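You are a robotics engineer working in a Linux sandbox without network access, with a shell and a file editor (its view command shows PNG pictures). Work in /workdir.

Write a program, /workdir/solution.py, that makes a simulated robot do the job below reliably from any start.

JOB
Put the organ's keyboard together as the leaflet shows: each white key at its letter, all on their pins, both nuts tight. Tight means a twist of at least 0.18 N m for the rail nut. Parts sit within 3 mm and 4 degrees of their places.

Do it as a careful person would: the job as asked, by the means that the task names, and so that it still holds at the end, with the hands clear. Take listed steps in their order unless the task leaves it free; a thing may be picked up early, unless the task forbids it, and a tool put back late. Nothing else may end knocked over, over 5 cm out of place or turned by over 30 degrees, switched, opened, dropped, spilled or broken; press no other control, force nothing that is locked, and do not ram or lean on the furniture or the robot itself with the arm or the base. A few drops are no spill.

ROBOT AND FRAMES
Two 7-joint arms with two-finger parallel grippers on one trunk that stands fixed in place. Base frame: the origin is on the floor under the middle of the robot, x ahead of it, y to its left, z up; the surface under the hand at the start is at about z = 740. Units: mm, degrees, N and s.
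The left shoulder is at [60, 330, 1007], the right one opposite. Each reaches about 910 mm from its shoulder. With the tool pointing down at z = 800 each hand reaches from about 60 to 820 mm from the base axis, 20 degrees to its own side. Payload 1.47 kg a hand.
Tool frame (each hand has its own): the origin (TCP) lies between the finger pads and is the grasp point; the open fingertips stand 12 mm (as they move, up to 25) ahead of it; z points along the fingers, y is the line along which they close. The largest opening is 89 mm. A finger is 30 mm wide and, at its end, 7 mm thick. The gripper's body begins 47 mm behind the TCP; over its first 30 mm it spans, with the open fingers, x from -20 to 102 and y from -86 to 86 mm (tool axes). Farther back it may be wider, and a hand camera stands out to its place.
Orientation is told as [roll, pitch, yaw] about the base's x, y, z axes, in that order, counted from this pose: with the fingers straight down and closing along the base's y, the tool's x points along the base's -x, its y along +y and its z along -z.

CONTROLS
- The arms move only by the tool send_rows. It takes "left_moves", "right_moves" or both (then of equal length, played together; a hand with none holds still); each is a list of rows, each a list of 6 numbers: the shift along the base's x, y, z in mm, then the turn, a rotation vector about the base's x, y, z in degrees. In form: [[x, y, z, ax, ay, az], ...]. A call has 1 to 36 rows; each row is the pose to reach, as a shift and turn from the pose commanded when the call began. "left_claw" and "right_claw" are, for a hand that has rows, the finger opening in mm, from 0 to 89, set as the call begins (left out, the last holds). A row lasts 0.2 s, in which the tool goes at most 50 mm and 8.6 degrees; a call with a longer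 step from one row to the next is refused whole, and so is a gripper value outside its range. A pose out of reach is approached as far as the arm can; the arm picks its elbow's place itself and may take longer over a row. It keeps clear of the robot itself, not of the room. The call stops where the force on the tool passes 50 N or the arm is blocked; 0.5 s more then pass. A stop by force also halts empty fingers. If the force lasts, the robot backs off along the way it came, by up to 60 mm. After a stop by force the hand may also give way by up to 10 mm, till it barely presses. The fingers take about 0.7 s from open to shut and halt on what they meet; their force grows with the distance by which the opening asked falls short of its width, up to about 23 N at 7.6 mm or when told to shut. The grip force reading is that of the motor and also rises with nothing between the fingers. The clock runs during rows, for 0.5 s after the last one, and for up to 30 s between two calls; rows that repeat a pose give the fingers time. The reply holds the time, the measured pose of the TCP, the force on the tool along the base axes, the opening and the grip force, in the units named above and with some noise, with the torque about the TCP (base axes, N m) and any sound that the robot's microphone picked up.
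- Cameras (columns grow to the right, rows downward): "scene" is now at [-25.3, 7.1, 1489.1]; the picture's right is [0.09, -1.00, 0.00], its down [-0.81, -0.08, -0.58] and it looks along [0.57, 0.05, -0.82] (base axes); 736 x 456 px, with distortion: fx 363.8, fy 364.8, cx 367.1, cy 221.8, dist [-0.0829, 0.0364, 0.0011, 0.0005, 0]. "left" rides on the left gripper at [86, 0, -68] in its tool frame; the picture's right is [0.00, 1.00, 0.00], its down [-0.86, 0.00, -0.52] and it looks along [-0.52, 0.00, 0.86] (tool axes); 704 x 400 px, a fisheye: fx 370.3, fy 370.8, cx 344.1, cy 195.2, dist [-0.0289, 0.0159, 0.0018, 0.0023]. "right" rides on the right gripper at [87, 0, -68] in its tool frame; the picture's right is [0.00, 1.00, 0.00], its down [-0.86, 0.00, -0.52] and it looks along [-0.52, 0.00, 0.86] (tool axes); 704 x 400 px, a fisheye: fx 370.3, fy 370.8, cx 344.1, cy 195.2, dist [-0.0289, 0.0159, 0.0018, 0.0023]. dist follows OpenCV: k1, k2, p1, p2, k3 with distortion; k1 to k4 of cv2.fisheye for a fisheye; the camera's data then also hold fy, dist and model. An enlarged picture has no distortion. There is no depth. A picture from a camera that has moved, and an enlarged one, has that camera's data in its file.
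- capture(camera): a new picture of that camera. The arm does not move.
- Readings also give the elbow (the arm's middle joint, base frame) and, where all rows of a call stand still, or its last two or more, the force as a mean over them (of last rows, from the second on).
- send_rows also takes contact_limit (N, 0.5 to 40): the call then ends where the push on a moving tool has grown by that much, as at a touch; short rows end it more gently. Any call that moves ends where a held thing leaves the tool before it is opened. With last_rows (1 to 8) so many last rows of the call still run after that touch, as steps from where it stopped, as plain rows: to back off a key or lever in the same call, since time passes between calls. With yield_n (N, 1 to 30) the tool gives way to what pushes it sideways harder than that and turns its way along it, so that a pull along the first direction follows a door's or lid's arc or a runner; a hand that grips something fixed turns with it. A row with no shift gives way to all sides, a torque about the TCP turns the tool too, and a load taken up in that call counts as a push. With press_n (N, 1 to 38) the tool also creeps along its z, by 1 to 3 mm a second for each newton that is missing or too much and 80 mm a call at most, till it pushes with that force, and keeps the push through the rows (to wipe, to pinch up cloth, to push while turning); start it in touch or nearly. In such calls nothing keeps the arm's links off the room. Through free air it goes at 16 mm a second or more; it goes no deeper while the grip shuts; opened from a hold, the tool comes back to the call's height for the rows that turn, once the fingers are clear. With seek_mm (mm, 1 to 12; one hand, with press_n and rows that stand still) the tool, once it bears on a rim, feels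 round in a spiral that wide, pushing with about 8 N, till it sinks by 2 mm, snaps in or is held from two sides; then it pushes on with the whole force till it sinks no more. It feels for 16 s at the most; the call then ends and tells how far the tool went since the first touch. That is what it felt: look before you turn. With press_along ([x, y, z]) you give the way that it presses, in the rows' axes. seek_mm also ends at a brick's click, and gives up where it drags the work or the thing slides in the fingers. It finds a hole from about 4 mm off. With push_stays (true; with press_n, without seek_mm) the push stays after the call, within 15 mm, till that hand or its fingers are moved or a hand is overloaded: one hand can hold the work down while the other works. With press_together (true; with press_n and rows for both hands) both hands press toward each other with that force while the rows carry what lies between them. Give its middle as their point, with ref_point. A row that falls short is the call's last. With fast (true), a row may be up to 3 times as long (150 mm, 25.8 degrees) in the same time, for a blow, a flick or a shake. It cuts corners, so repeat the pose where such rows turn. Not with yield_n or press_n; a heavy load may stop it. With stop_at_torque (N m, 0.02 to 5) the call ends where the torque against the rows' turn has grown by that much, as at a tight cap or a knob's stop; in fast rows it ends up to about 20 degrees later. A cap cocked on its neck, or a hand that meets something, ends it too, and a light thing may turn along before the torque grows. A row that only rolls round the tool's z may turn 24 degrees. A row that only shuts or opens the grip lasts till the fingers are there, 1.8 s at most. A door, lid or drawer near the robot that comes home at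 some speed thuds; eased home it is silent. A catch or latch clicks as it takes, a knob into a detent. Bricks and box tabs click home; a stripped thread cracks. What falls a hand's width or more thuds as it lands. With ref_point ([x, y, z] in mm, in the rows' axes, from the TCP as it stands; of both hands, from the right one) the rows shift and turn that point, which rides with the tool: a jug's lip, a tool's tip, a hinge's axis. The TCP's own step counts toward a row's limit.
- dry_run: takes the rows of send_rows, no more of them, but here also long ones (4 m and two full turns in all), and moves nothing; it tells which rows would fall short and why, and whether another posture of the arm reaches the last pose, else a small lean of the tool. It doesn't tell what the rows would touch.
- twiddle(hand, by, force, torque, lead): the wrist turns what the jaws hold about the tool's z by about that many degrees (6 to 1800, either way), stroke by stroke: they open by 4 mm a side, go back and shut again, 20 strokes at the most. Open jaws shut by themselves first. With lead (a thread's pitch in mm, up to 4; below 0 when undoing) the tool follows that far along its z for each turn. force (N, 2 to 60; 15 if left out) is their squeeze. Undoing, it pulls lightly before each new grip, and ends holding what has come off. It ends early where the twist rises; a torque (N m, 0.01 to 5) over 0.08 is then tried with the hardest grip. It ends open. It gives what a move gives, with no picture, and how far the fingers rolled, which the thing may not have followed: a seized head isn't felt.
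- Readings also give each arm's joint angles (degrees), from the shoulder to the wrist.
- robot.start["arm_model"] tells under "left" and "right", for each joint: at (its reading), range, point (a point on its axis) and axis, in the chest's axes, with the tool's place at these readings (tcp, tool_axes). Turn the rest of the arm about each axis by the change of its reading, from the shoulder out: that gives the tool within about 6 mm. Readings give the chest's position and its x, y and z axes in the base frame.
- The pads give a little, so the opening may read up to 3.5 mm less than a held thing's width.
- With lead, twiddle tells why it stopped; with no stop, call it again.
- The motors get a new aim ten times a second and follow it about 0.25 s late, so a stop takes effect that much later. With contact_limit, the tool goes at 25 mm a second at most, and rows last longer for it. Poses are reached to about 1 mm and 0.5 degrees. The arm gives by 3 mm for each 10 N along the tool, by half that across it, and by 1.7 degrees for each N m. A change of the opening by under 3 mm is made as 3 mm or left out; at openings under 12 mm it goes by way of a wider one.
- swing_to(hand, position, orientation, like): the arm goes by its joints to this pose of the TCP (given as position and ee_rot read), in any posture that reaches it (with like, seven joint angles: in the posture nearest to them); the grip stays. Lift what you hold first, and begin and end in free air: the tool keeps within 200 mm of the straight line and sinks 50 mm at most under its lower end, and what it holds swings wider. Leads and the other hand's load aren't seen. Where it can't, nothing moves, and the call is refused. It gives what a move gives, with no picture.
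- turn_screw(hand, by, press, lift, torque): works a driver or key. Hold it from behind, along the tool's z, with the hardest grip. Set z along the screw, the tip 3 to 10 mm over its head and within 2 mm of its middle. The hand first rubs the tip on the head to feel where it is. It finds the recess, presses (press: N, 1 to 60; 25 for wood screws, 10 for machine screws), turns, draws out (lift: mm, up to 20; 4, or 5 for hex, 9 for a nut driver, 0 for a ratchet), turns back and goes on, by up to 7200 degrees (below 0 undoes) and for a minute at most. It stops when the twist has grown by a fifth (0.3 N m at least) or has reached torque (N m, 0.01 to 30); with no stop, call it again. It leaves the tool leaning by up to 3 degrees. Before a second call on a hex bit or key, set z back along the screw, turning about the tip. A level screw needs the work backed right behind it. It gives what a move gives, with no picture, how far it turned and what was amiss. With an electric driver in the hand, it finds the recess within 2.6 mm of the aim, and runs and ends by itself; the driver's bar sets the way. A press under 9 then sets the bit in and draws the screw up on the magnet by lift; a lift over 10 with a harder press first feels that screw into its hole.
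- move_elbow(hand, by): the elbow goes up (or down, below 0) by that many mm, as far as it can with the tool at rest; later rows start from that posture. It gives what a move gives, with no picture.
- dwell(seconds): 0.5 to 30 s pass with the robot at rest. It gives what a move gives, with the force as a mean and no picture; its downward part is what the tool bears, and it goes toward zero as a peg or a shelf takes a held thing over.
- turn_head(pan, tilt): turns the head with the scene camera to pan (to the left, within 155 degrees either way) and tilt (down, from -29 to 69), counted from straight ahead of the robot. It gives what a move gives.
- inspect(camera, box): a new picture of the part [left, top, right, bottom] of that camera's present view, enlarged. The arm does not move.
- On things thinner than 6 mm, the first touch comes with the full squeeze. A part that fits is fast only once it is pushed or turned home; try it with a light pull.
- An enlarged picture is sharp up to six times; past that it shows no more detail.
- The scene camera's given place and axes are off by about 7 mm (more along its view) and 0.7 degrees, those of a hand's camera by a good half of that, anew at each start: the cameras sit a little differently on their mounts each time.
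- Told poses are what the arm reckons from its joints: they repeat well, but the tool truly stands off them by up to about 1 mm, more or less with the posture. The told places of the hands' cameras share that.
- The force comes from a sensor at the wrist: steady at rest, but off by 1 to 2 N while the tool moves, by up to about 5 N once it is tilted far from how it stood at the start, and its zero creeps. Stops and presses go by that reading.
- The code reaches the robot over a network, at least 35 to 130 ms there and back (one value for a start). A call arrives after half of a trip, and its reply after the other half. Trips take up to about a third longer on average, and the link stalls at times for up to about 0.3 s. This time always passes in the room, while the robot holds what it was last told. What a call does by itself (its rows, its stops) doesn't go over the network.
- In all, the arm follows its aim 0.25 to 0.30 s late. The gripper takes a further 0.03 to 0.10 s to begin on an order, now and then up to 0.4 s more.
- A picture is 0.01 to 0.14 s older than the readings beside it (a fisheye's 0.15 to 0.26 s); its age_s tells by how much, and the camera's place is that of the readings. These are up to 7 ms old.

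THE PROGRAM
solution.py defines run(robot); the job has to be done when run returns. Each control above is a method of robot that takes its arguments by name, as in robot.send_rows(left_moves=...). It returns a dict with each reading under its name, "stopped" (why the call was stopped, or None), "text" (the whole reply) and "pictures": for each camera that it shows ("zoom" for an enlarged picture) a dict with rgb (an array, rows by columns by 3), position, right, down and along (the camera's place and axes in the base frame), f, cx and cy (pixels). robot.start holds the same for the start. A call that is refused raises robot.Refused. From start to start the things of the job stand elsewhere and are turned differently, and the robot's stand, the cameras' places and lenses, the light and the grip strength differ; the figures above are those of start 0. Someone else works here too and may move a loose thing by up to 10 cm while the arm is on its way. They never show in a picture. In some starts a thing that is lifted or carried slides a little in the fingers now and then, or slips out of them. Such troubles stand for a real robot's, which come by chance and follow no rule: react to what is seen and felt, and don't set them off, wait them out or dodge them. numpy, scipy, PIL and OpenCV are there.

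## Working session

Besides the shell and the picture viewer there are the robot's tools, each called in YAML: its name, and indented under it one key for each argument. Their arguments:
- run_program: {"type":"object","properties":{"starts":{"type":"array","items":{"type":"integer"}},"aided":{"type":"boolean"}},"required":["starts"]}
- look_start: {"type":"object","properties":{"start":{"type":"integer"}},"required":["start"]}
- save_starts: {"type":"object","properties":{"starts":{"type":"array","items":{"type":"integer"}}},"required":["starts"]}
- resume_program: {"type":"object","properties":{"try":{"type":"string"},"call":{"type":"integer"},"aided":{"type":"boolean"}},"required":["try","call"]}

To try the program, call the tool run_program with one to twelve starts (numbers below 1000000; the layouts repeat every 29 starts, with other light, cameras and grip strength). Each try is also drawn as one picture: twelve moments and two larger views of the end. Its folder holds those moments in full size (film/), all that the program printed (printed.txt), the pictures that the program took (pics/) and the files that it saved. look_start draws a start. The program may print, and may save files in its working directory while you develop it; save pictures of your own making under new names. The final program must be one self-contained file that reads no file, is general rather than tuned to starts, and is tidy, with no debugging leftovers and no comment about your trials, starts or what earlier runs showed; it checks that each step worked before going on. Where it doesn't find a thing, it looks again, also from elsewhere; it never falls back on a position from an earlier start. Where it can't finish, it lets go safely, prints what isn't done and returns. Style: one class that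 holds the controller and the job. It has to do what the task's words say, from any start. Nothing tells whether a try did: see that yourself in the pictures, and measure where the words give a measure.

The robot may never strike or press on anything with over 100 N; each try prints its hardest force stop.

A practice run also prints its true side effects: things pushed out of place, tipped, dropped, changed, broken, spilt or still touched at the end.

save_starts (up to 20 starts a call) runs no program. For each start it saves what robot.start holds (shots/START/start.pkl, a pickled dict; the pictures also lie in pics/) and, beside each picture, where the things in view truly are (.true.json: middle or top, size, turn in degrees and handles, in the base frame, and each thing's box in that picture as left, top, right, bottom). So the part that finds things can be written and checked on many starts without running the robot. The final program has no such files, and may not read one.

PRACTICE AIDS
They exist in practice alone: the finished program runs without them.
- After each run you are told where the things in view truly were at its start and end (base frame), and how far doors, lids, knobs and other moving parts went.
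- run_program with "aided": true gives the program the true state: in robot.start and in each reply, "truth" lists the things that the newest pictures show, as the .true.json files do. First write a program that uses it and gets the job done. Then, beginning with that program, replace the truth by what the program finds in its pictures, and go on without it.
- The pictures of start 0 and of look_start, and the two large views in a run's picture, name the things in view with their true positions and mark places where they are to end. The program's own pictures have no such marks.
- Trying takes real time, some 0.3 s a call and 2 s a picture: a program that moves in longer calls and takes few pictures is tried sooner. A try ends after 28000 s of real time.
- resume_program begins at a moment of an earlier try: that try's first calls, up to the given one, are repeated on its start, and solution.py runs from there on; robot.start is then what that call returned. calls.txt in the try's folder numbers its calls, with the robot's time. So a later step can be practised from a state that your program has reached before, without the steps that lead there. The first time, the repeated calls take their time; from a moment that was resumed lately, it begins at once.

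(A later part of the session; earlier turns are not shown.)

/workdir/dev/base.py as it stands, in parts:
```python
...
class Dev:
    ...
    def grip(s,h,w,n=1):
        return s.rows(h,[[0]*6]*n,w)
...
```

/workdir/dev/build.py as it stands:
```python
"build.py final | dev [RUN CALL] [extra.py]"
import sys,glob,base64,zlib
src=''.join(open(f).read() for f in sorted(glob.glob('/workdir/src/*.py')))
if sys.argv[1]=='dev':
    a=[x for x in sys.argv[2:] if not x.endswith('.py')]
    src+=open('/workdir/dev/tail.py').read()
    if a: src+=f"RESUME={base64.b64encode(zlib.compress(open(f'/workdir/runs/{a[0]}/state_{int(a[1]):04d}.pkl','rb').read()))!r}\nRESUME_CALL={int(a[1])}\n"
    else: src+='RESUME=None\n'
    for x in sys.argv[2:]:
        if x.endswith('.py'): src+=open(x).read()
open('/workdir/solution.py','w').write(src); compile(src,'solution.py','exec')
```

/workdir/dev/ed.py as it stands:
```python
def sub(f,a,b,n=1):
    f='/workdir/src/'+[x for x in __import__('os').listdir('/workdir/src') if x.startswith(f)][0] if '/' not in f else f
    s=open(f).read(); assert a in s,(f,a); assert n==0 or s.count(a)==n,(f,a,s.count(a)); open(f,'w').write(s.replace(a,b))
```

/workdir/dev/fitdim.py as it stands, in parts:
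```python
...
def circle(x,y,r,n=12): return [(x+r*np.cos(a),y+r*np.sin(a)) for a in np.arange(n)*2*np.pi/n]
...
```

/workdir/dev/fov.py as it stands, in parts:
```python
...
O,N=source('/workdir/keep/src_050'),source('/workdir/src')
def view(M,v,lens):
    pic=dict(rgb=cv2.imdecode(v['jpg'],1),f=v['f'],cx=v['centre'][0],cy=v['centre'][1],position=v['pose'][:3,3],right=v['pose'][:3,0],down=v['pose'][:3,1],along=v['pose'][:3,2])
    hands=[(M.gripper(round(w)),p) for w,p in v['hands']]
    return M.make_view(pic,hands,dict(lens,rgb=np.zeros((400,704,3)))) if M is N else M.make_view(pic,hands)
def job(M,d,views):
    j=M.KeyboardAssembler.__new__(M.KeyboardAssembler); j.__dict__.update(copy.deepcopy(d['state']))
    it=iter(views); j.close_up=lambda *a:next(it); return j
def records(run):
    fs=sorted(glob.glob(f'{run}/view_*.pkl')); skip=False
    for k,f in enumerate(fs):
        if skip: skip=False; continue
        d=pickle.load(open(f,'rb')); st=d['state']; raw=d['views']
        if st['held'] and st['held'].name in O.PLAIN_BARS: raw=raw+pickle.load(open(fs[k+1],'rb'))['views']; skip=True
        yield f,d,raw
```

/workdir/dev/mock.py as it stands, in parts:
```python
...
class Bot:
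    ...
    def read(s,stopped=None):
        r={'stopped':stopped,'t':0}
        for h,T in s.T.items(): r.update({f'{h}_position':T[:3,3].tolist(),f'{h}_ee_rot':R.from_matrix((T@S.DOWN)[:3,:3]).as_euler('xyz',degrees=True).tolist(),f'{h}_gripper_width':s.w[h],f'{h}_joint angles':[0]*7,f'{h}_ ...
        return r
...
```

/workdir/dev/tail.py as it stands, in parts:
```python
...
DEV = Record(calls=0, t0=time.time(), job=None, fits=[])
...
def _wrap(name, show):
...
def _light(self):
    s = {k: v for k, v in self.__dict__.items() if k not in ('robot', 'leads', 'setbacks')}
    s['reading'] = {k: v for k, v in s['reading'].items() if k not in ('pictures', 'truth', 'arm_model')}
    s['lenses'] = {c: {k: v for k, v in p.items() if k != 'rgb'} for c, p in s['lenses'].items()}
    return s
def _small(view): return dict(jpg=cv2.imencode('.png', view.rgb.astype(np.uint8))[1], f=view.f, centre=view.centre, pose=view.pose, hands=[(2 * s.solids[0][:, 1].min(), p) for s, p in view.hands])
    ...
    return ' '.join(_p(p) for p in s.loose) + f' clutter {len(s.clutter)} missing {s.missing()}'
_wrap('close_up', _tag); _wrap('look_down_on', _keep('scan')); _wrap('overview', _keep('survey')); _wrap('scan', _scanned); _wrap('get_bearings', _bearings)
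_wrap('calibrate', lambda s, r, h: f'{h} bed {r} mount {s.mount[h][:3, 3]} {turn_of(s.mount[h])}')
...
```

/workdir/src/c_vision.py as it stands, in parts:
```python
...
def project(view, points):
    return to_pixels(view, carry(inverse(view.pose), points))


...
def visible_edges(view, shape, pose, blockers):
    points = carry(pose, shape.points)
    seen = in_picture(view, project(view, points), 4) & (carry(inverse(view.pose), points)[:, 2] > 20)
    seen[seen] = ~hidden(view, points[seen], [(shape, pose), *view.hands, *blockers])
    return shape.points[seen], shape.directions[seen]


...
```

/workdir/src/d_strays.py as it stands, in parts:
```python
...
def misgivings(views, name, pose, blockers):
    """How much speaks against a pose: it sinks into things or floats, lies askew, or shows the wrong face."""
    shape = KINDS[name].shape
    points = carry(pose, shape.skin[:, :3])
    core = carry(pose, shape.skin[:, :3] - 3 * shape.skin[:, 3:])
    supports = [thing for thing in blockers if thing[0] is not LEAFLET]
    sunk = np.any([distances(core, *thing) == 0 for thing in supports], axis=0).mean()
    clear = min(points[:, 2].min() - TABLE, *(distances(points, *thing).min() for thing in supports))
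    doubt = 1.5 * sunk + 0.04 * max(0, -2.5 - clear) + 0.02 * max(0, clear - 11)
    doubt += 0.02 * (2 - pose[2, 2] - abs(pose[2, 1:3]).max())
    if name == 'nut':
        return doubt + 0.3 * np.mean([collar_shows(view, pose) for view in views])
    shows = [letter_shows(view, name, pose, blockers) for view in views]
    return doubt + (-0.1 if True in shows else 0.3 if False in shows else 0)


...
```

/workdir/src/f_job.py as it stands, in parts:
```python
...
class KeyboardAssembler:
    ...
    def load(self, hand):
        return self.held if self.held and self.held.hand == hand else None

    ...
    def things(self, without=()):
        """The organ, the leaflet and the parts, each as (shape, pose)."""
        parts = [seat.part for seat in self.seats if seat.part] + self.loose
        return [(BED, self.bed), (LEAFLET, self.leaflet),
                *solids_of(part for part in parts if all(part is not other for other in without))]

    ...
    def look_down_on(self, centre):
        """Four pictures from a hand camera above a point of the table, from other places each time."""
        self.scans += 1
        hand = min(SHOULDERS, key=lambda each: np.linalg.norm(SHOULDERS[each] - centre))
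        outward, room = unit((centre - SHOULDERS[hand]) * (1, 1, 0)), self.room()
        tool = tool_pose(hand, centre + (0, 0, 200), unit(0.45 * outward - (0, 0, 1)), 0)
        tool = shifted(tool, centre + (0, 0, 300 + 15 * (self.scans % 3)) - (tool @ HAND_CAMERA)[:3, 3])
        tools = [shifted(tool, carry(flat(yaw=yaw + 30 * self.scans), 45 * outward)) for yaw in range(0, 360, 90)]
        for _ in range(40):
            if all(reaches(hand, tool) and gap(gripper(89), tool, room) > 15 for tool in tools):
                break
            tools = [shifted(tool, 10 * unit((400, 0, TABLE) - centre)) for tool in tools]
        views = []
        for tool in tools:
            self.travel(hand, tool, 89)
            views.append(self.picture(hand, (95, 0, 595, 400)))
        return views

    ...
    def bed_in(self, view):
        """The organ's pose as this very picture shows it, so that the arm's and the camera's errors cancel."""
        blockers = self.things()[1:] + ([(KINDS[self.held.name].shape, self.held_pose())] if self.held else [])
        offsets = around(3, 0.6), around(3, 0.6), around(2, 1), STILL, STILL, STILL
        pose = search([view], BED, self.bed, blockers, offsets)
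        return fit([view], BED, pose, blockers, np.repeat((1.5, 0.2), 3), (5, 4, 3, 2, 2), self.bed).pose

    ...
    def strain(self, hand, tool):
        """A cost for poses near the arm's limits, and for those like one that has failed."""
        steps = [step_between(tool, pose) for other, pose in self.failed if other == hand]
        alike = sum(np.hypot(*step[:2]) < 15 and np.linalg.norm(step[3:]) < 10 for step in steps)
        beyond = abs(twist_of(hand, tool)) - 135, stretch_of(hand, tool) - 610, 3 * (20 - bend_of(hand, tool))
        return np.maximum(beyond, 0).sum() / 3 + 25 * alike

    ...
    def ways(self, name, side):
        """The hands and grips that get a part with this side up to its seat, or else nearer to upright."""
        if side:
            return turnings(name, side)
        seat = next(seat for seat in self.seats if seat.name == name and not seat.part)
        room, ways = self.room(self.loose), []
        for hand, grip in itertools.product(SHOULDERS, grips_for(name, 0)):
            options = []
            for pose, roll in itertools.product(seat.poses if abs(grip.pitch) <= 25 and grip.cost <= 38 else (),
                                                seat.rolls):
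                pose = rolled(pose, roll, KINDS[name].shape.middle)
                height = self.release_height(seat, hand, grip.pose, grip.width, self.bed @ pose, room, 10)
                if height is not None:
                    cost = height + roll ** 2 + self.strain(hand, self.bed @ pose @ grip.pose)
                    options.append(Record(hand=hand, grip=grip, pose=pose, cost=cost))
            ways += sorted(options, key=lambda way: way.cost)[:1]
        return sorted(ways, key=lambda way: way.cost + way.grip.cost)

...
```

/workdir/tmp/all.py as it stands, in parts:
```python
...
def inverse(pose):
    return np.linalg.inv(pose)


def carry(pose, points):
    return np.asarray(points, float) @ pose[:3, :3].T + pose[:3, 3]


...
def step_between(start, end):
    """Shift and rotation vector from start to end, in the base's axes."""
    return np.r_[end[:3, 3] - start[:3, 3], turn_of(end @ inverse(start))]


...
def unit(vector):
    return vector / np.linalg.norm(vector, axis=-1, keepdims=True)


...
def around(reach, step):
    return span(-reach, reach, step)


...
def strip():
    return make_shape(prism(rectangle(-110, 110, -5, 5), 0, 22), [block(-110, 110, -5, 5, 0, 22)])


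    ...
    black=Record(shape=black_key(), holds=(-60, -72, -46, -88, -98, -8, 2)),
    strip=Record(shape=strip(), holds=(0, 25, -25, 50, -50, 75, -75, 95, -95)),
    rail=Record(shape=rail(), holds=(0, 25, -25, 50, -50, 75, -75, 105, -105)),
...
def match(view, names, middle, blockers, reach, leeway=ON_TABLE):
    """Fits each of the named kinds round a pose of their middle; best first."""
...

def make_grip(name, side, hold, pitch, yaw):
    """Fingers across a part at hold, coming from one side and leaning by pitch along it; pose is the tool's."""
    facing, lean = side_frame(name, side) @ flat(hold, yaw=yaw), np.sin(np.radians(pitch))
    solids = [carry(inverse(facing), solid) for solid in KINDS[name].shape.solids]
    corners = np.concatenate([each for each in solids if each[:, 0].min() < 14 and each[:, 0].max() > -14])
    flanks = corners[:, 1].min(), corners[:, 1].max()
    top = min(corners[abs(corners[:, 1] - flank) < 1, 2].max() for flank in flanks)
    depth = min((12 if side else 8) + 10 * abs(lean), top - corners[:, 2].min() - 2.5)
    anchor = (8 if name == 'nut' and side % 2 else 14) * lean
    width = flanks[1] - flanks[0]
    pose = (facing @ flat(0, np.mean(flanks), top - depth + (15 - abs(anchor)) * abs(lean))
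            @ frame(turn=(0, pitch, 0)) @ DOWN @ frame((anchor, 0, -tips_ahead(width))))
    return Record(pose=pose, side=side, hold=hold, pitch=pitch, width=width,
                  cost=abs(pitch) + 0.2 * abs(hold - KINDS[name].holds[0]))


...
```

```bash
cd /workdir/dev && python3 - <<'E'
import glob,re,numpy as np
V=np.array([np.array(re.findall(r'-?\d+\.?\d*',l.split('bed_in:')[1]),float) for f in glob.glob('../runs/0[34]*/log.txt') for l in open(f) if 'bed_in:' in l])
print(len(V)); print(np.round(np.percentile(abs(V),[50,90,99,100],axis=0),2))
from ed import sub
sub('d_s','''    The few edges across a bar tell most about that, so they count several times.
''','''    Only the few edges at a plain bar's ends tell of a slide, so they count several times.
''')
sub('d_s',"np.where((held.name != 'nut') & (abs(shape.directions[:, 1]) > 0.7), ACROSS, 1)","np.where((held.name in PLAIN_BARS) & (abs(shape.directions[:, 0]) < 0.7), 2, 1)")
sub('d_s',"            slid.support -= 0.025 * np.sqrt(reach)\n","""            moved = abs(carry(slid.pose, shape.corners) - carry(expected, shape.corners)).max()
            slid.support -= 0.025 * np.sqrt(reach) + 0.015 * np.sqrt(moved)
""")
E
grep -n "match(\|ON_TABLE" ../src/*.py
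cat > fov6.py <<'E'
from fov import *
run,tag=sys.argv[1].split(':')
d=pickle.load(open(f'../runs/{run}/view_{tag}.pkl','rb')); st=d['state']; lens=st['lenses'][d['hand']]
vo,vn=view(O,d['views'][0],lens),view(N,d['views'][0],lens); jo,jn=job(O,d,[]),job(N,d,[])
im=np.ascontiguousarray((255*(vn.rgb/255)**.6).astype(np.uint8)[...,::-1])
for j,v,col in((jo,vo,(0,255,0)),(jn,vn,(0,0,255))):
    b=j.bed_in(v); print(O.step_between(j.bed,b))
    for u in N.project(vn,O.carry(b,N.visible_edges(vn,N.BED,b,j.things()[1:])[0])): cv2.circle(im,(int(u[0]+.5),int(u[1]+.5)),1,col,-1)
cv2.imwrite(sys.argv[2],im)
E
python3 fov6.py 048_start52:0414 /tmp/1.png; python3 fov6.py 048_start50:0048 /tmp/2.png; python3 -c "
import cv2,numpy as np; cv2.imwrite('/tmp/c.png',np.hstack([cv2.imread(f'/tmp/{k}.png') for k in (1,2)]))"
```

```text
840
[[0.3  0.4  0.2  0.1  0.1  0.1 ]
 [0.8  1.   0.7  0.1  0.3  0.3 ]
 [1.6  1.56 1.36 0.2  0.3  0.46]
 [2.2  1.8  2.2  0.3  0.5  0.5 ]]
../src/d_finding.py:8:ON_TABLE = (8, 8, 1.5, 0.4, 0.4, 5)
../src/d_finding.py:108:def match(view, names, middle, blockers, reach, leeway=ON_TABLE):
../src/d_finding.py:153:        best = max((match(view, names, guess, blockers + solids_of(found), reach)[0] for guess in guesses),
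../src/f_job.py:312:            found = match(view, whites if part.name in whites else [part.name], middle_of(part.name, part.pose),
../src/f_job.py:326:                seen = match(view, [other.name], middle, self.things([other]), (3, 6, 1.5))[0]
[-0.7 -0.7  0.1 -0.   0.  -0.1]
[ 2.9  1.1 -1.3 -0.1  0.   0. ]
[ 1.6 -0.3 -0.1  0.3  0.   0.2]
[ 1.8  0.6  0.   0.1 -0.   0.3]
```

View /tmp/c.png

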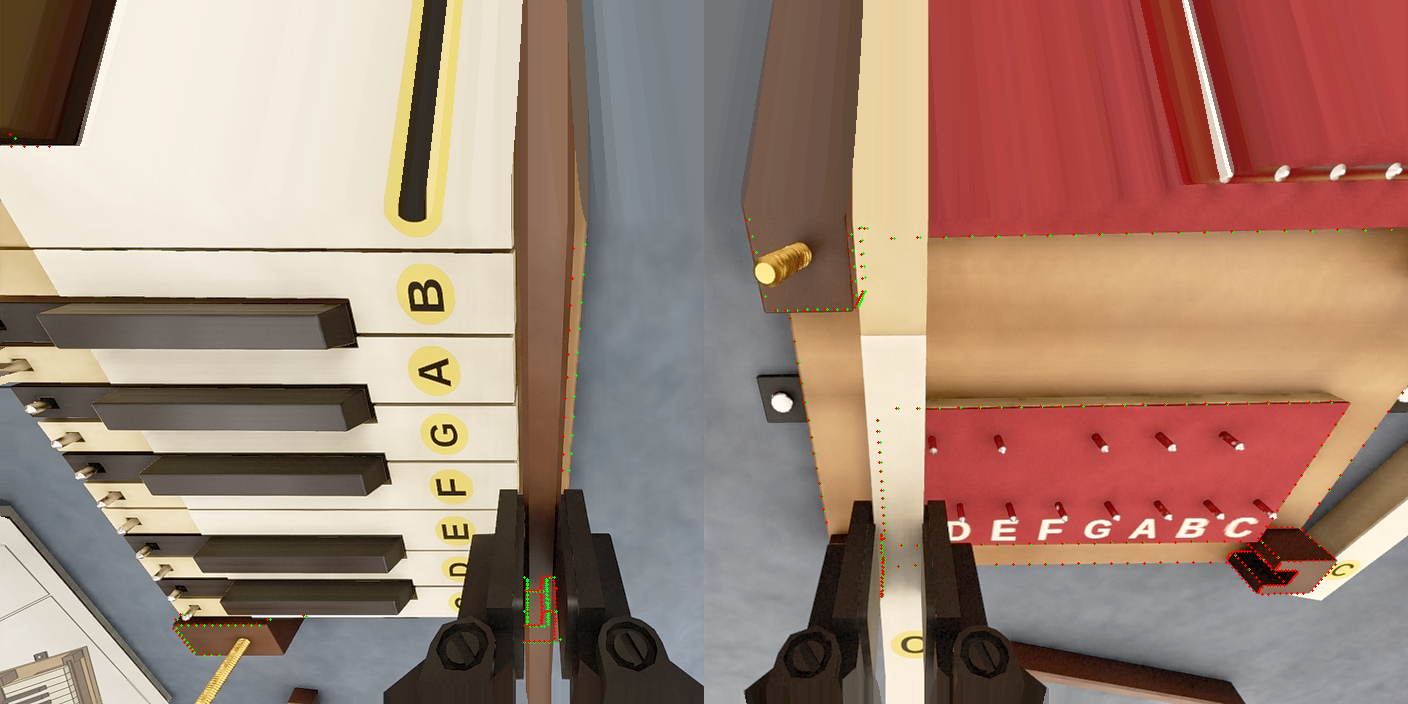

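```bash
cd /workdir/dev && python3 - <<'E'
from ed import sub
sub('e_','''    return Record(pose=pose, side=side, hold=hold, pitch=pitch, width=width,
''','''    ends = carry(inverse(pose @ HAND_CAMERA), ends_of(name))
    return Record(pose=pose, side=side, hold=hold, pitch=pitch, width=width,
                  shows_end=(abs(ends[:, 1]) < 0.52 * ends[:, 2]).any(),
''')
sub('e_','''def make_grip(''','''def ends_of(name):
    shape = KINDS[name].shape
    return [(0, 0, 0), (0, 0, 16)] if name == 'nut' else shape.middle + np.outer((0.5, -0.5), (shape.size[0], 0, 0))


def make_grip(''')
sub('e_','''    shape = KINDS[name].shape
    ends = [(0, 0, 0), (0, 0, 16)] if name == 'nut' else shape.middle + np.outer((0.5, -0.5), (shape.size[0], 0, 0))
    return carry(pose, ends) - carry(place, ends)
''','''    return carry(pose, ends_of(name)) - carry(place, ends_of(name))
''')
sub('f_','''                    cost = height + roll ** 2 + self.strain(hand, self.bed @ pose @ grip.pose)
''','''                    cost = height + roll ** 2 + self.strain(hand, self.bed @ pose @ grip.pose)
                    cost += 0 if grip.shows_end else 12
''')
sub('b_',"strip(), holds=(0, 25, -25, 50, -50, 75, -75, 95, -95)","strip(), holds=(0, 20, -20, 40, -40, 70, -70, 95, -95)")
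sub('d_f',"ON_TABLE = (8, 8, 1.5, 0.4, 0.4, 5)\n","")
sub('d_f','''def match(view, names, middle, blockers, reach, leeway=ON_TABLE):
    """Fits each of the named kinds round a pose of their middle; best first."""
    along, across, swing = reach
''','''def match(view, names, middle, blockers, reach):
    """Fits each of the named kinds on the table round a pose of their middle; best first."""
    along, across, swing = reach
    leeway = (8, 8, 0.5, 0.4, 0.2, 5) if view.fisheye else (8, 8, 1.5, 0.4, 0.4, 5)
''')
sub('f_','''        offsets = around(3, 0.6), around(3, 0.6), around(2, 1), STILL, STILL, STILL
''','''        reach = 1.8 if view.fisheye else 4.2
        offsets = around(reach, 0.6), around(reach, 0.6), around(1, 1), STILL, STILL, STILL
''')
sub('f_',"unit(0.45 * outward - (0, 0, 1))","unit(0.6 * outward - (0, 0, 1))")
sub('f_',"(0, 0, 300 + 15 * (self.scans % 3))","(0, 0, 315 + 15 * (self.scans % 3))")
t=open('tail.py').read()
t=t.replace("_wrap('close_up', _tag);","""def _side(self, view, bed):
    view.tag = f'{DEV.calls:04d}'; pickle.dump(dict(state=_light(self), bed=bed, views=[_small(view)]), open(f'side_{view.tag}.pkl', 'wb'))
_wrap('side_view', _side); _wrap('close_up', _tag);""")
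open('tail.py','w').write(t)
E
sed -i "s/if st\['held'\] and st\['held'\].name in O.PLAIN_BARS: raw/if int(run.split('runs\/')[1][:3])<52 and st['held'] and st['held'].name in O.PLAIN_BARS: raw/" fov.py
sed -n 1,12p mock.py >/dev/null; tail -22 mock.py; cd .. && python3 dev/build.py dev && awk 'length>120{print FILENAME": "FNR": "length}' src/*.py
```

```text
    def height_at(s,spot): super().height_at(spot); return 0
    def tighten(s,n): s.robot.grab=24.5; super().tighten(n); s.robot.grab=None
    def drag(s,p): s.log.append('DRAG'); super().drag(p); s.gone.pose=S.shifted(s.gone.pose,(s.aim[s.last][:3,3]-S.centre_of(p))*(1,1,0))
    def travel(s,h,*a): s.last=h; super().travel(h,*a)
    def complete(s,seat):
        s.log=[]; t=time.time()
        try: super().complete(seat)
        finally: print(f'{seat.name}:'+','.join(s.log)+(f'({time.time()-t:.0f}s)' if time.time()-t>12 else ''),end=' ',flush=True)
def make(run):
    st=pickle.load(open(sorted(glob.glob(f'/workdir/runs/{run}/state_*.pkl'))[0],'rb'))
    job=Job(Bot()); job.__dict__.update({k:st[k] for k in ('table','bed','leaflet','clutter','loose')})
    for p in job.loose: p.pose=S.flat(*p.pose[:2,3],S.TABLE,S.yaw_of(p.pose))
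    return job
if __name__=='__main__':
  for run in sys.argv[2:]:
    job=make(run); print('\n==',run,job.missing()); rng=random.Random(run)
    if sys.argv[1]=='tumble':
        for p in job.loose:
            if rng.random()<.5 or p.name=='nut':
                side=rng.choice((1,3,1,3,2)); p.pose=S.plainest(p.name,S.flat(*S.centre_of(p)[:2],S.TABLE,S.yaw_of(p.pose))@S.lying(p.name,side))
    try: job.run()
    except Exception: print(traceback.format_exc(limit=-3))
```

run_program:
  starts: [53,109,116]
  aided: true

```text
start 53: the program ran to its end; ended at 1630 s after 780 calls; force stops 0; side effects: none; picture: runs/052_start53/film.png
truly, at the start (base frame, mm): white organ key middle [600.0, -290.0, 749.0], turned -87.0 degrees; black organ key middle [393.0, 334.0, 754.0], turned -120.0 degrees; white organ key middle [689.0, 372.0, 749.0], turned -101.0 degrees; black organ key middle [621.0, 230.0, 754.0], turned -88.0 degrees; white organ key middle [599.0, 188.0, 749.0], turned -94.0 degrees; white organ key middle [563.0, -501.0, 749.0], turned 136.0 degrees; black organ key middle [569.0, -247.0, 754.0], turned -87.0 degrees; white organ key middle [553.0, 525.0, 749.0], turned 143.0 degrees; black organ key middle [596.0, -329.0, 754.0], turned -89.0 degrees; white organ key middle [536.0, -366.0, 749.0], turned -90.0 degrees; black organ key middle [769.0, -245.0, 754.0], turned -158.0 degrees; white organ key middle [562.0, 282.0, 749.0], turned -95.0 degrees; wide organ key middle [638.0, -198.0, 749.0], turned -88.0 degrees; front strip middle [394.0, 53.0, 751.0], turned 140.0 degrees; hold-down rail middle [838.0, 354.0, 746.0], turned 74.0 degrees; rail nut middle [786.0, -372.0, 748.0], turned 132.0 degrees
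truly, at the end (base frame, mm): white organ key middle [665.0, 82.0, 771.0], turned -90.0 degrees; black organ key middle [691.0, 44.0, 776.0], turned -90.0 degrees; white organ key middle [665.0, 58.0, 771.0], turned -90.0 degrees; black organ key middle [690.0, 72.0, 776.0], turned -90.0 degrees; white organ key middle [666.0, 35.0, 771.0], turned -90.0 degrees; white organ key middle [665.0, 11.0, 771.0], turned -90.0 degrees; black organ key middle [690.0, -24.0, 776.0], turned -90.0 degrees; white organ key middle [665.0, -12.0, 771.0], turned -90.0 degrees; black organ key middle [691.0, 3.0, 776.0], turned -90.0 degrees; white organ key middle [665.0, -36.0, 771.0], turned -90.0 degrees; black organ key middle [690.0, -51.0, 776.0], turned -90.0 degrees; white organ key middle [666.0, -59.0, 771.0], turned -90.0 degrees; wide organ key middle [665.0, -82.0, 771.0], turned -90.0 degrees; front strip middle [571.0, 0.0, 763.0], turned 90.0 degrees; hold-down rail middle [724.0, 1.0, 788.0], turned -90.0 degrees; rail nut middle [724.0, 112.0, 802.0], turned 100.0 degrees

start 109: the program ran to its end; ended at 1792 s after 922 calls; force stops 0; side effects: none; picture: runs/052_start109/film.png
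truly, at the start (base frame, mm): white organ key middle [645.0, -182.0, 749.0], turned -91.0 degrees; black organ key middle [604.0, 503.0, 754.0], turned -64.0 degrees; white organ key middle [552.0, 440.0, 749.0], turned -90.0 degrees; black organ key middle [670.0, 339.0, 754.0], turned -89.0 degrees; white organ key middle [704.0, 299.0, 749.0], turned -87.0 degrees; white organ key middle [472.0, -301.0, 749.0], turned 59.0 degrees; black organ key middle [613.0, -130.0, 754.0], turned -104.0 degrees; white organ key middle [621.0, 642.0, 749.0], turned 56.0 degrees; black organ key middle [645.0, -219.0, 754.0], turned 88.0 degrees; white organ key middle [651.0, -320.0, 749.0], turned -83.0 degrees; black organ key middle [780.0, -135.0, 754.0], turned -26.0 degrees; white organ key middle [661.0, 377.0, 749.0], turned -93.0 degrees; wide organ key middle [585.0, -60.0, 749.0], turned -100.0 degrees; front strip middle [460.0, 135.0, 751.0], turned 170.0 degrees; hold-down rail middle [848.0, 523.0, 746.0], turned -71.0 degrees; rail nut middle [775.0, -281.0, 748.0], turned -77.0 degrees
truly, at the end (base frame, mm): white organ key middle [715.0, 182.0, 771.0], turned -90.0 degrees; black organ key middle [741.0, 173.0, 776.0], turned -90.0 degrees; white organ key middle [716.0, 158.0, 771.0], turned -90.0 degrees; black organ key middle [741.0, 144.0, 776.0], turned -90.0 degrees; white organ key middle [716.0, 135.0, 771.0], turned -90.0 degrees; white organ key middle [716.0, 111.0, 771.0], turned -90.0 degrees; black organ key middle [740.0, 103.0, 776.0], turned -90.0 degrees; white organ key middle [716.0, 88.0, 771.0], turned -90.0 degrees; black organ key middle [741.0, 49.0, 776.0], turned -90.0 degrees; white organ key middle [716.0, 65.0,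 771.0], turned -90.0 degrees; black organ key middle [740.0, 76.0, 776.0], turned -90.0 degrees; white organ key middle [716.0, 41.0, 771.0], turned -90.0 degrees; wide organ key middle [715.0, 17.0, 771.0], turned -90.0 degrees; front strip middle [621.0, 100.0, 763.0], turned 90.0 degrees; hold-down rail middle [775.0, 100.0, 788.0], turned -90.0 degrees; rail nut middle [774.0, 212.0, 802.0], turned 67.0 degrees

start 116: the program ran to its end; ended at 1633 s after 824 calls; force stops 0; side effects: none; picture: runs/052_start116/film.png
truly, at the start (base frame, mm): white organ key middle [571.0, -332.0, 749.0], turned -99.0 degrees; black organ key middle [610.0, 332.0, 754.0], turned -88.0 degrees; white organ key middle [526.0, 284.0, 749.0], turned -81.0 degrees; black organ key middle [632.0, 181.0, 754.0], turned -91.0 degrees; white organ key middle [549.0, 133.0, 749.0], turned 99.0 degrees; white organ key middle [605.0, -539.0, 749.0], turned 150.0 degrees; black organ key middle [627.0, -281.0, 754.0], turned -87.0 degrees; white organ key middle [667.0, 376.0, 749.0], turned -96.0 degrees; black organ key middle [615.0, -385.0, 754.0], turned -88.0 degrees; white organ key middle [582.0, -424.0, 749.0], turned -87.0 degrees; black organ key middle [813.0, -254.0, 754.0], turned 127.0 degrees; white organ key middle [593.0, 224.0, 749.0], turned 94.0 degrees; wide organ key middle [593.0, -228.0, 749.0], turned 98.0 degrees; front strip middle [380.0, -37.0, 751.0], turned -117.0 degrees; hold-down rail middle [505.0, 439.0, 746.0], turned 4.0 degrees; rail nut middle [829.0, -398.0, 748.0], turned -107.0 degrees
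truly, at the end (base frame, mm): white organ key middle [666.0, 32.0, 771.0], turned -90.0 degrees; black organ key middle [691.0, -47.0, 776.0], turned -90.0 degrees; white organ key middle [666.0, 9.0, 771.0], turned -90.0 degrees; black organ key middle [690.0, 23.0, 776.0], turned -90.0 degrees; white organ key middle [665.0, -15.0, 771.0], turned -90.0 degrees; white organ key middle [666.0, -39.0, 771.0], turned -90.0 degrees; black organ key middle [691.0, -6.0, 776.0], turned -90.0 degrees; white organ key middle [666.0, -62.0, 771.0], turned -90.0 degrees; black organ key middle [690.0, -73.0, 776.0], turned -90.0 degrees; white organ key middle [666.0, -85.0, 771.0], turned -90.0 degrees; black organ key middle [691.0, -100.0, 776.0], turned -90.0 degrees; white organ key middle [666.0, -109.0, 771.0], turned -90.0 degrees; wide organ key middle [666.0, -132.0, 771.0], turned -90.0 degrees; front strip middle [571.0, -50.0, 763.0], turned -90.0 degrees; hold-down rail middle [725.0, -51.0, 788.0], turned 90.0 degrees; rail nut middle [724.0, -162.0, 802.0], turned -114.0 degrees
```

```bash
cd /workdir && python3 dev/brief.py 052; for r in runs/052_*; do echo "== $r"; sed -n '/--- front strip/,/--- left nut/p' $r/log.txt | grep -E "pick_up|measure_held|bed_in|let_go|height_at|   fit" | sed -E 's/ t=[0-9]+ real=[0-9]+//; s/\[[-0-9, ]+\]$//' | cut -c1-120 | grep -v height_at | grep -v "^   fit" ; done; ls runs/052_start109/ | grep side
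```

```text
===== 052_start109
   [421] strip left side 0 hold 40 pitch 0 open 19 twist -17 direct True dw 0.0 
hold-down rail: the fingers closed to 0.0 mm, not on the rail part
[458] SCAN [847. 524.] found rail[836, 503, 746]0.82
hold-down rail: the fingers closed to 0.0 mm, not on the rail part
[476] SCAN [836. 502.] found rail[827, 490, 746]0.80
   [517] nut right side 0 hold 0 pitch 8 open 34 twist -4 direct False dw 0.7 
[524] PUT nut[460, -120, 748]0.00
   [643] nut right side 0 hold 0 pitch 35 open 34 twist -3 direct False dw -0.0 
[650] PUT nut[460, -120, 748]0.00
END 922 real=2139
touch -0.4 0.6 resist 110 p27 1 p7 8 p10 10 p54!NO 11 p13 pecks [('[123] F right', 3), ('[279] black left', 2)]
===== 052_start116
   [246] wide C right side 0 hold -80 pitch 0 open 32 twist 2 direct False dw -0.2 
[253] PUT wide C[460, -119, 749]0.00
   [340] black right side 0 hold -60 pitch 0 open 21 twist -8 direct True dw -0.5 
black key 3: the black part slipped out of the fingers
[351] SCAN [ 595. -158.] found black[580, -218, 746]up[ 0.  1. -0.]0.71
   [413] black left side 3 hold -98 pitch 8 open 38 twist -48 direct False dw 0.3 
[424] HANDED to right side 0 hold -8
[434] PUT black[460, -121, 754]0.00
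   [463] black right side 0 hold 2 pitch 8 open 21 twist -36 direct False dw 0.2 
[470] PUT black[460, -121, 754]0.00
END 824 real=2022
touch -0.7 0.6 resist 112 p-0 7 p11 8 p10 8 p8 pecks [('[101] E right', 2), ('[361] black left', 3)]
===== 052_start53
key C: the fingers closed to 13.3 mm, not on the C part
[53] SCAN [ 599. -289.] found C[543, -298, 749]0.86
   [449] strip left side 0 hold 40 pitch 0 open 19 twist 1 direct True dw 0.1 
[471] drag: DRAG rail[839, 353, 745]0.86
hold-down rail: no hand could get round the rail part
[480] SCAN [839. 353.] found rail[800, 332, 746]0.81
END 780 real=1895
touch -0.6 0.6 resist 111 p24 3 p9 35 p7 8 p10 pecks [('[89] D left', 2), ('[216] A right', 2)]
== runs/052_start109
[421] measure_held: [-3.3  0.3  2.5  0.  -0.7  0.2]
[421] pick_up: strip left side 0 hold 40 pitch 0 open 19 twist -17 direct True dw 0.0 
[423] bed_in: [-0.8  0.2 -0.2 -0.  -0.1  0.1]
[425] bed_in: [-0.1 -0.3 -0.4 -0.  -0.  -0. ]
[425] measure_held: [ 1.4 -0.  -0.9  0.1  0.3 -0. ]
[431] bed_in: [-0.2 -0.4 -0.3 -0.1 -0.1 -0.1]
[431] measure_held: [ 0.2 -0.1  0.1 -0.  -0.2 -0.1]
[433] let_go: [-0.4 -0.1 13.7 -0.5 -0.1 13.8]
[483] measure_held: [-0.1  0.4 -0.1  0.   0.   0.1]
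[483] pick_up: rail left side 0 hold -105 pitch 8 open 27 twist 64 direct True dw 0.4 
[485] bed_in: [-0.1  0.7  0.1 -0.1 -0.1  0.2]
[487] bed_in: [ 0.  -0.2 -0.4 -0.  -0.   0. ]
[487] measure_held: [-0.7  0.1  0.6  0.  -0.   0.2]
[497] bed_in: [-0.1 -0.4 -0.1 -0.  -0.1 -0. ]
[497] measure_held: [ 0.2 -0.1 -0.9  0.   0.5 -0. ]
[499] let_go: [-0.4  0.5  2.1 -1.   0.5  0.6]
== runs/052_start116
[505] measure_held: [-0.7  0.8 -1.1 -0.1  0.8 -0. ]
[505] pick_up: strip left side 0 hold 40 pitch 0 open 19 twist 73 direct True dw 0.1 
[507] bed_in: [-0.9 -2.8  0.6  0.   0.  -0. ]
[509] bed_in: [-0.3 -0.   0.2 -0.  -0.  -0. ]
[509] measure_held: [ 2.8  0.2  1.2 -0.  -1.6  0.1]
[516] bed_in: [-0.4  0.   0.3  0.  -0.   0. ]
[516] measure_held: [-0.1 -0.1 -0.  -0.   0.  -0.1]
[518] let_go: [-0.9 -2.1 17.  -0.9 -2.1 17.6]
[531] measure_held: [-0.1 -0.8  0.2  0.1  0.2  0.6]
[531] pick_up: rail left side 0 hold 105 pitch -16 open 27 twist 8 direct True dw 0.4 
[534] bed_in: [-0.6  0.6 -0.2 -0.  -0.3 -0.5]
[536] bed_in: [-0.2 -0.1  0.1 -0.  -0.   0. ]
[536] measure_held: [ 1.6 -0.5 -1.  -0.   0.2  0.1]
[544] bed_in: [-0.3 -0.   0.4  0.1 -0.1  0. ]
[544] measure_held: [-0.3 -0.1 -0.6 -0.  -0.4  0.1]
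[546] let_go: [ 0.2  0.5  0.3 -1.8  0.6  2.1]
== runs/052_start53
[449] measure_held: [-0.1  0.4  0.2  0.  -0.2  0.4]
[449] pick_up: strip left side 0 hold 40 pitch 0 open 19 twist 1 direct True dw 0.1 
[451] bed_in: [-0.2 -1.8  0.  -0.  -0.  -0.1]
[453] bed_in: [-0.1 -0.2 -0.1 -0.  -0.1 -0. ]
[453] measure_held: [-0.2  0.   0.4 -0.1 -0.2 -0. ]
[460] bed_in: [-0.1 -0.2 -0.2 -0.  -0.  -0. ]
[460] measure_held: [-0.4 -0.   0.1 -0.   0.  -0. ]
[462] let_go: [-0.  -0.9 15.1 -1.6 -0.9 15.9]
[487] measure_held: [-0.8  0.1  0.1  0.1  0.2  0.2]
[487] pick_up: rail left side 0 hold -25 pitch -25 open 27 twist 95 direct True dw 0.4 
[490] bed_in: [ 0.   0.7  0.9  0.1 -0.1 -0.5]
[492] bed_in: [-0.1 -0.2 -0.2 -0.  -0.1 -0. ]
[492] measure_held: [ 0.3 -0.  -0.7  0.   0.2  0.1]
[500] bed_in: [-0.  -0.2 -0.2  0.  -0.1 -0. ]
[500] measure_held: [ 0.5  0.1 -0.2 -0.1  0.4  0. ]
[502] let_go: [-0.2  1.5  4.2  1.3  1.5  5.8]
side_0425.pkl
side_0431.pkl
side_0487.pkl
side_0497.pkl
```

```bash
cd /workdir && f(){ sed -n "/--- $2/,/--- /p" runs/$1/log.txt | sed -E 's/ t=[0-9]+ real=[0-9]+//; s/\[[-0-9, ]+\]$//' | grep -v "swing_to\|move_elbow\|height_at" | cut -c1-130 | head -$3; }; f 052_start109 "key F" 26; f 052_start53 "key D" 20;  f 052_start53 "key A" 20; f 052_start116 "key E" 20; python3 dev/brief.py 048 035 | grep -o "pecks.*"
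```

```text
--- key F (call 112)
   fit 0118 F:0.92 G:0.51 A:0.63 B:0.36 wide C:0.62 A:0.94
[123] measure_held: [-0.  -0.7 -0.2  0.1 -0.1  0.5]
[123] pick_up: F right side 0 hold -140 pitch -16 open 32 twist 28 direct True dw -0.1 
   fit 0123 ?:0.88
[127] bed_in: [-0.2 -0.4 -0.4 -0.1 -0.1 -0.1]
   fit 0127 bed:0.71
[128] measure_held: [ 0.1  0.1 -0.  -0.   0.  -0.1]
   fit 0128 ?:0.76 ?:0.74 ?:0.76 ?:0.76 ?:0.76
[132] settle: [-0.3  0.4 -0.6 -0.3 -0.2 -0.3]
[133] feel: left 1.7 F [2.2, -0.3, 2.0] stop False
[134] feel: left 1.4 F [2.5, -0.3, 2.1] stop False
[135] measure_held: [-3.3  0.2 -9.2 -0.  -4.1 -0.1]
   fit 0135 ?:0.45 ?:0.79 ?:0.86 ?:0.86 ?:0.86
[138] bed_in: [-0.3 -0.3 -0.1 -0.  -0.2 -0.2]
   fit 0138 bed:0.76
[139] measure_held: [-0.3  0.  -1.  -0.  -0.4 -0. ]
   fit 0139 ?:0.84
[144] settle: [-0.3  0.4  1.  -0.3 -0.   0.5]
[146] feel: left 1.2 F [-0.2, -0.2, 0.6] stop False
[147] measure_held: [ -2.6  -0.  -10.5  -0.   -4.5   0. ]
   fit 0147 ?:0.38 ?:0.80 ?:0.87 ?:0.89 ?:0.89
[150] bed_in: [-0.  -0.6  0.  -0.1 -0.2 -0.2]
   fit 0150 bed:0.77
[151] measure_held: [-0.1  0.1 -0.  -0.1 -0.  -0. ]
   fit 0151 ?:0.86
--- key D (call 78)
   fit 0084 D:0.86 E:0.67 F:0.39 G:0.57 A:0.52 B:0.43 wide C:0.41
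[89] measure_held: [-0.5  0.6  0.3  0.  -0.1  0.4]
[89] pick_up: D left side 0 hold -68 pitch 0 open 22 twist 15 direct True dw -0.2 
   fit 0089 ?:0.76 ?:0.76 ?:0.76 ?:0.75 ?:0.64
[91] bed_in: [-0.1 -0.5 -0.6 -0.   0.1 -0.3]
   fit 0091 bed:0.68
[92] measure_held: [-0.1 -0.   0.3 -0.  -0.1 -0. ]
   fit 0092 ?:0.81
[93] settle: [ 0.3 -0.2  0.6  0.3 -0.   0.4]
[95] feel: left 21.7 F [0.3, 0.2, -0.2] stop False
[97] feel: left 14.8 F [0.3, 0.5, -0.3] stop False
[99] feel: left 14.7 F [0.5, 0.6, -0.2] stop False
[100] measure_held: [ 0.6  0.  -7.4 -0.   5.6  0. ]
   fit 0100 ?:0.25 ?:0.85
[103] bed_in: [-0.3 -0.9 -0.5  0.   0.1 -0.3]
   fit 0103 bed:0.69
[104] measure_held: [-0.   0.  -0.1 -0.  -0.   0. ]
   fit 0104 ?:0.85
[109] settle: [-0.1 -0.  -0.8 -0.1 -1.  -0.1]
--- key A (call 205)
   fit 0211 A:0.79 B:0.63 wide C:0.32 black:0.72
[216] measure_held: [-1.  -0.2  2.   0.  -1.  -0.2]
[216] pick_up: A right side 0 hold -68 pitch 0 open 21 twist -4 direct True dw -0.4 
   fit 0216 ?:0.65 ?:0.65 ?:0.67 ?:0.77 ?:0.58
[219] bed_in: [ 0.2  0.7 -0.2  0.  -0.   0.3]
   fit 0219 bed:0.79
[220] measure_held: [-0.  -0.  -0.1  0.1  0.1 -0. ]
   fit 0220 ?:0.78 ?:0.76 ?:0.78 ?:0.57 ?:0.78
[221] settle: [ 0.4 -0.2  0.6  0.4  0.  -0.7]
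[223] feel: left 21.1 F [0.4, 0.2, -0.4] stop False
[225] feel: left 19.5 F [0.1, -0.1, -0.2] stop False
[227] feel: left 14.9 F [0.2, 0.2, 0.0] stop False
[229] feel: left 11.8 F [0.7, 2.2, -0.7] stop False
[230] measure_held: [  1.    0.2 -10.2   0.1   7.4   0.1]
   fit 0230 ?:0.25 ?:0.72 ?:0.67 ?:0.79 ?:0.79
[233] bed_in: [-0.   0.4 -0.5  0.1  0.1  0.2]
   fit 0233 bed:0.77
[234] measure_held: [ 0.  -0.  -0.   0.1  0.  -0. ]
   fit 0234 ?:0.76 ?:0.75 ?:0.76 ?:0.76 ?:0.69
--- key E (call 90)
   fit 0096 E:0.82 F:0.37 G:0.36 A:0.46 B:0.54 wide C:0.52 black:0.77
[101] measure_held: [ 0.1 -0.4  1.4 -0.1 -1.5 -0.2]
[101] pick_up: E right side 0 hold -68 pitch 0 open 22 twist -145 direct True dw -0.2 
   fit 0101 ?:0.68 ?:0.69 ?:0.77 ?:0.79 ?:0.48
[103] bed_in: [ 0.2  0.6 -0.1  0.  -0.1  0.5]
   fit 0103 bed:0.72
[104] measure_held: [ 0.   0.1 -0.1 -0.   0.1  0. ]
   fit 0104 ?:0.78 ?:0.80 ?:0.82 ?:0.80 ?:0.82
[105] settle: [-0.1 -0.3 -0.  -0.1 -0.1 -0.2]
[107] feel: left 20.1 F [-0.4, -0.4, 0.0] stop False
[109] feel: left 19.7 F [-0.1, -0.4, 0.0] stop False
[110] measure_held: [ 0.   0.1 -0.5  0.   0.4  0.1]
   fit 0110 ?:0.78 ?:0.80 ?:0.82 ?:0.81 ?:0.81
[113] bed_in: [-0.   0.6 -0.1  0.1 -0.2  0.5]
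   fit 0113 bed:0.72
[114] measure_held: [ 0.1 -0.  -0.1  0.   0.1 -0. ]
   fit 0114 ?:0.78 ?:0.80 ?:0.82 ?:0.80 ?:0.82
[118] settle: [-0.4 -0.  -0.5 -0.4  0.4  0.3]
[119] feel: left 1.2 F [0.5, -0.1, 2.2] stop False
pecks [('[131] F right', 3)]
pecks [('[44] C left', 2)]
pecks []
pecks [('[452] nut left', 2)]
pecks []
pecks [('[215] G left', 2), ('[504] black left', 2), ('[646] nut left', 2)]
pecks [('[358] black right', 2), ('[481] nut left', 2)]
pecks []
pecks []
pecks []
pecks [('[481] nut left', 2)]
pecks []
pecks [('[450] nut left', 2)]
pecks [('[588] rail left', 5)]
pecks [('[480] nut left', 2)]
pecks []
```

```bash
cd /workdir/dev && python3 - <<'E'
from fov import *
T=[]
for run,tag in (('052_start116','0110'),('052_start53','0100'),('052_start53','0230'),('052_start109','0135')):
    d=pickle.load(open(f'../runs/{run}/view_{tag}.pkl','rb')); v=d['views'][0]; im=cv2.imdecode(v['jpg'],1)[...,::-1]
    T.append(im[:,152:552])
A=np.hstack(T)
B=[cv2.resize(cv2.imread(f'../runs/{r}/fit_{t}.jpg'),(533,533)) for r,t in (('052_start116','0103'),('052_start53','0219'),('052_start116','0507'))]
cv2.imwrite('/tmp/c.png',np.vstack([A[:,:1599],np.hstack(B)]))
E
```

```text
(no output)
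```

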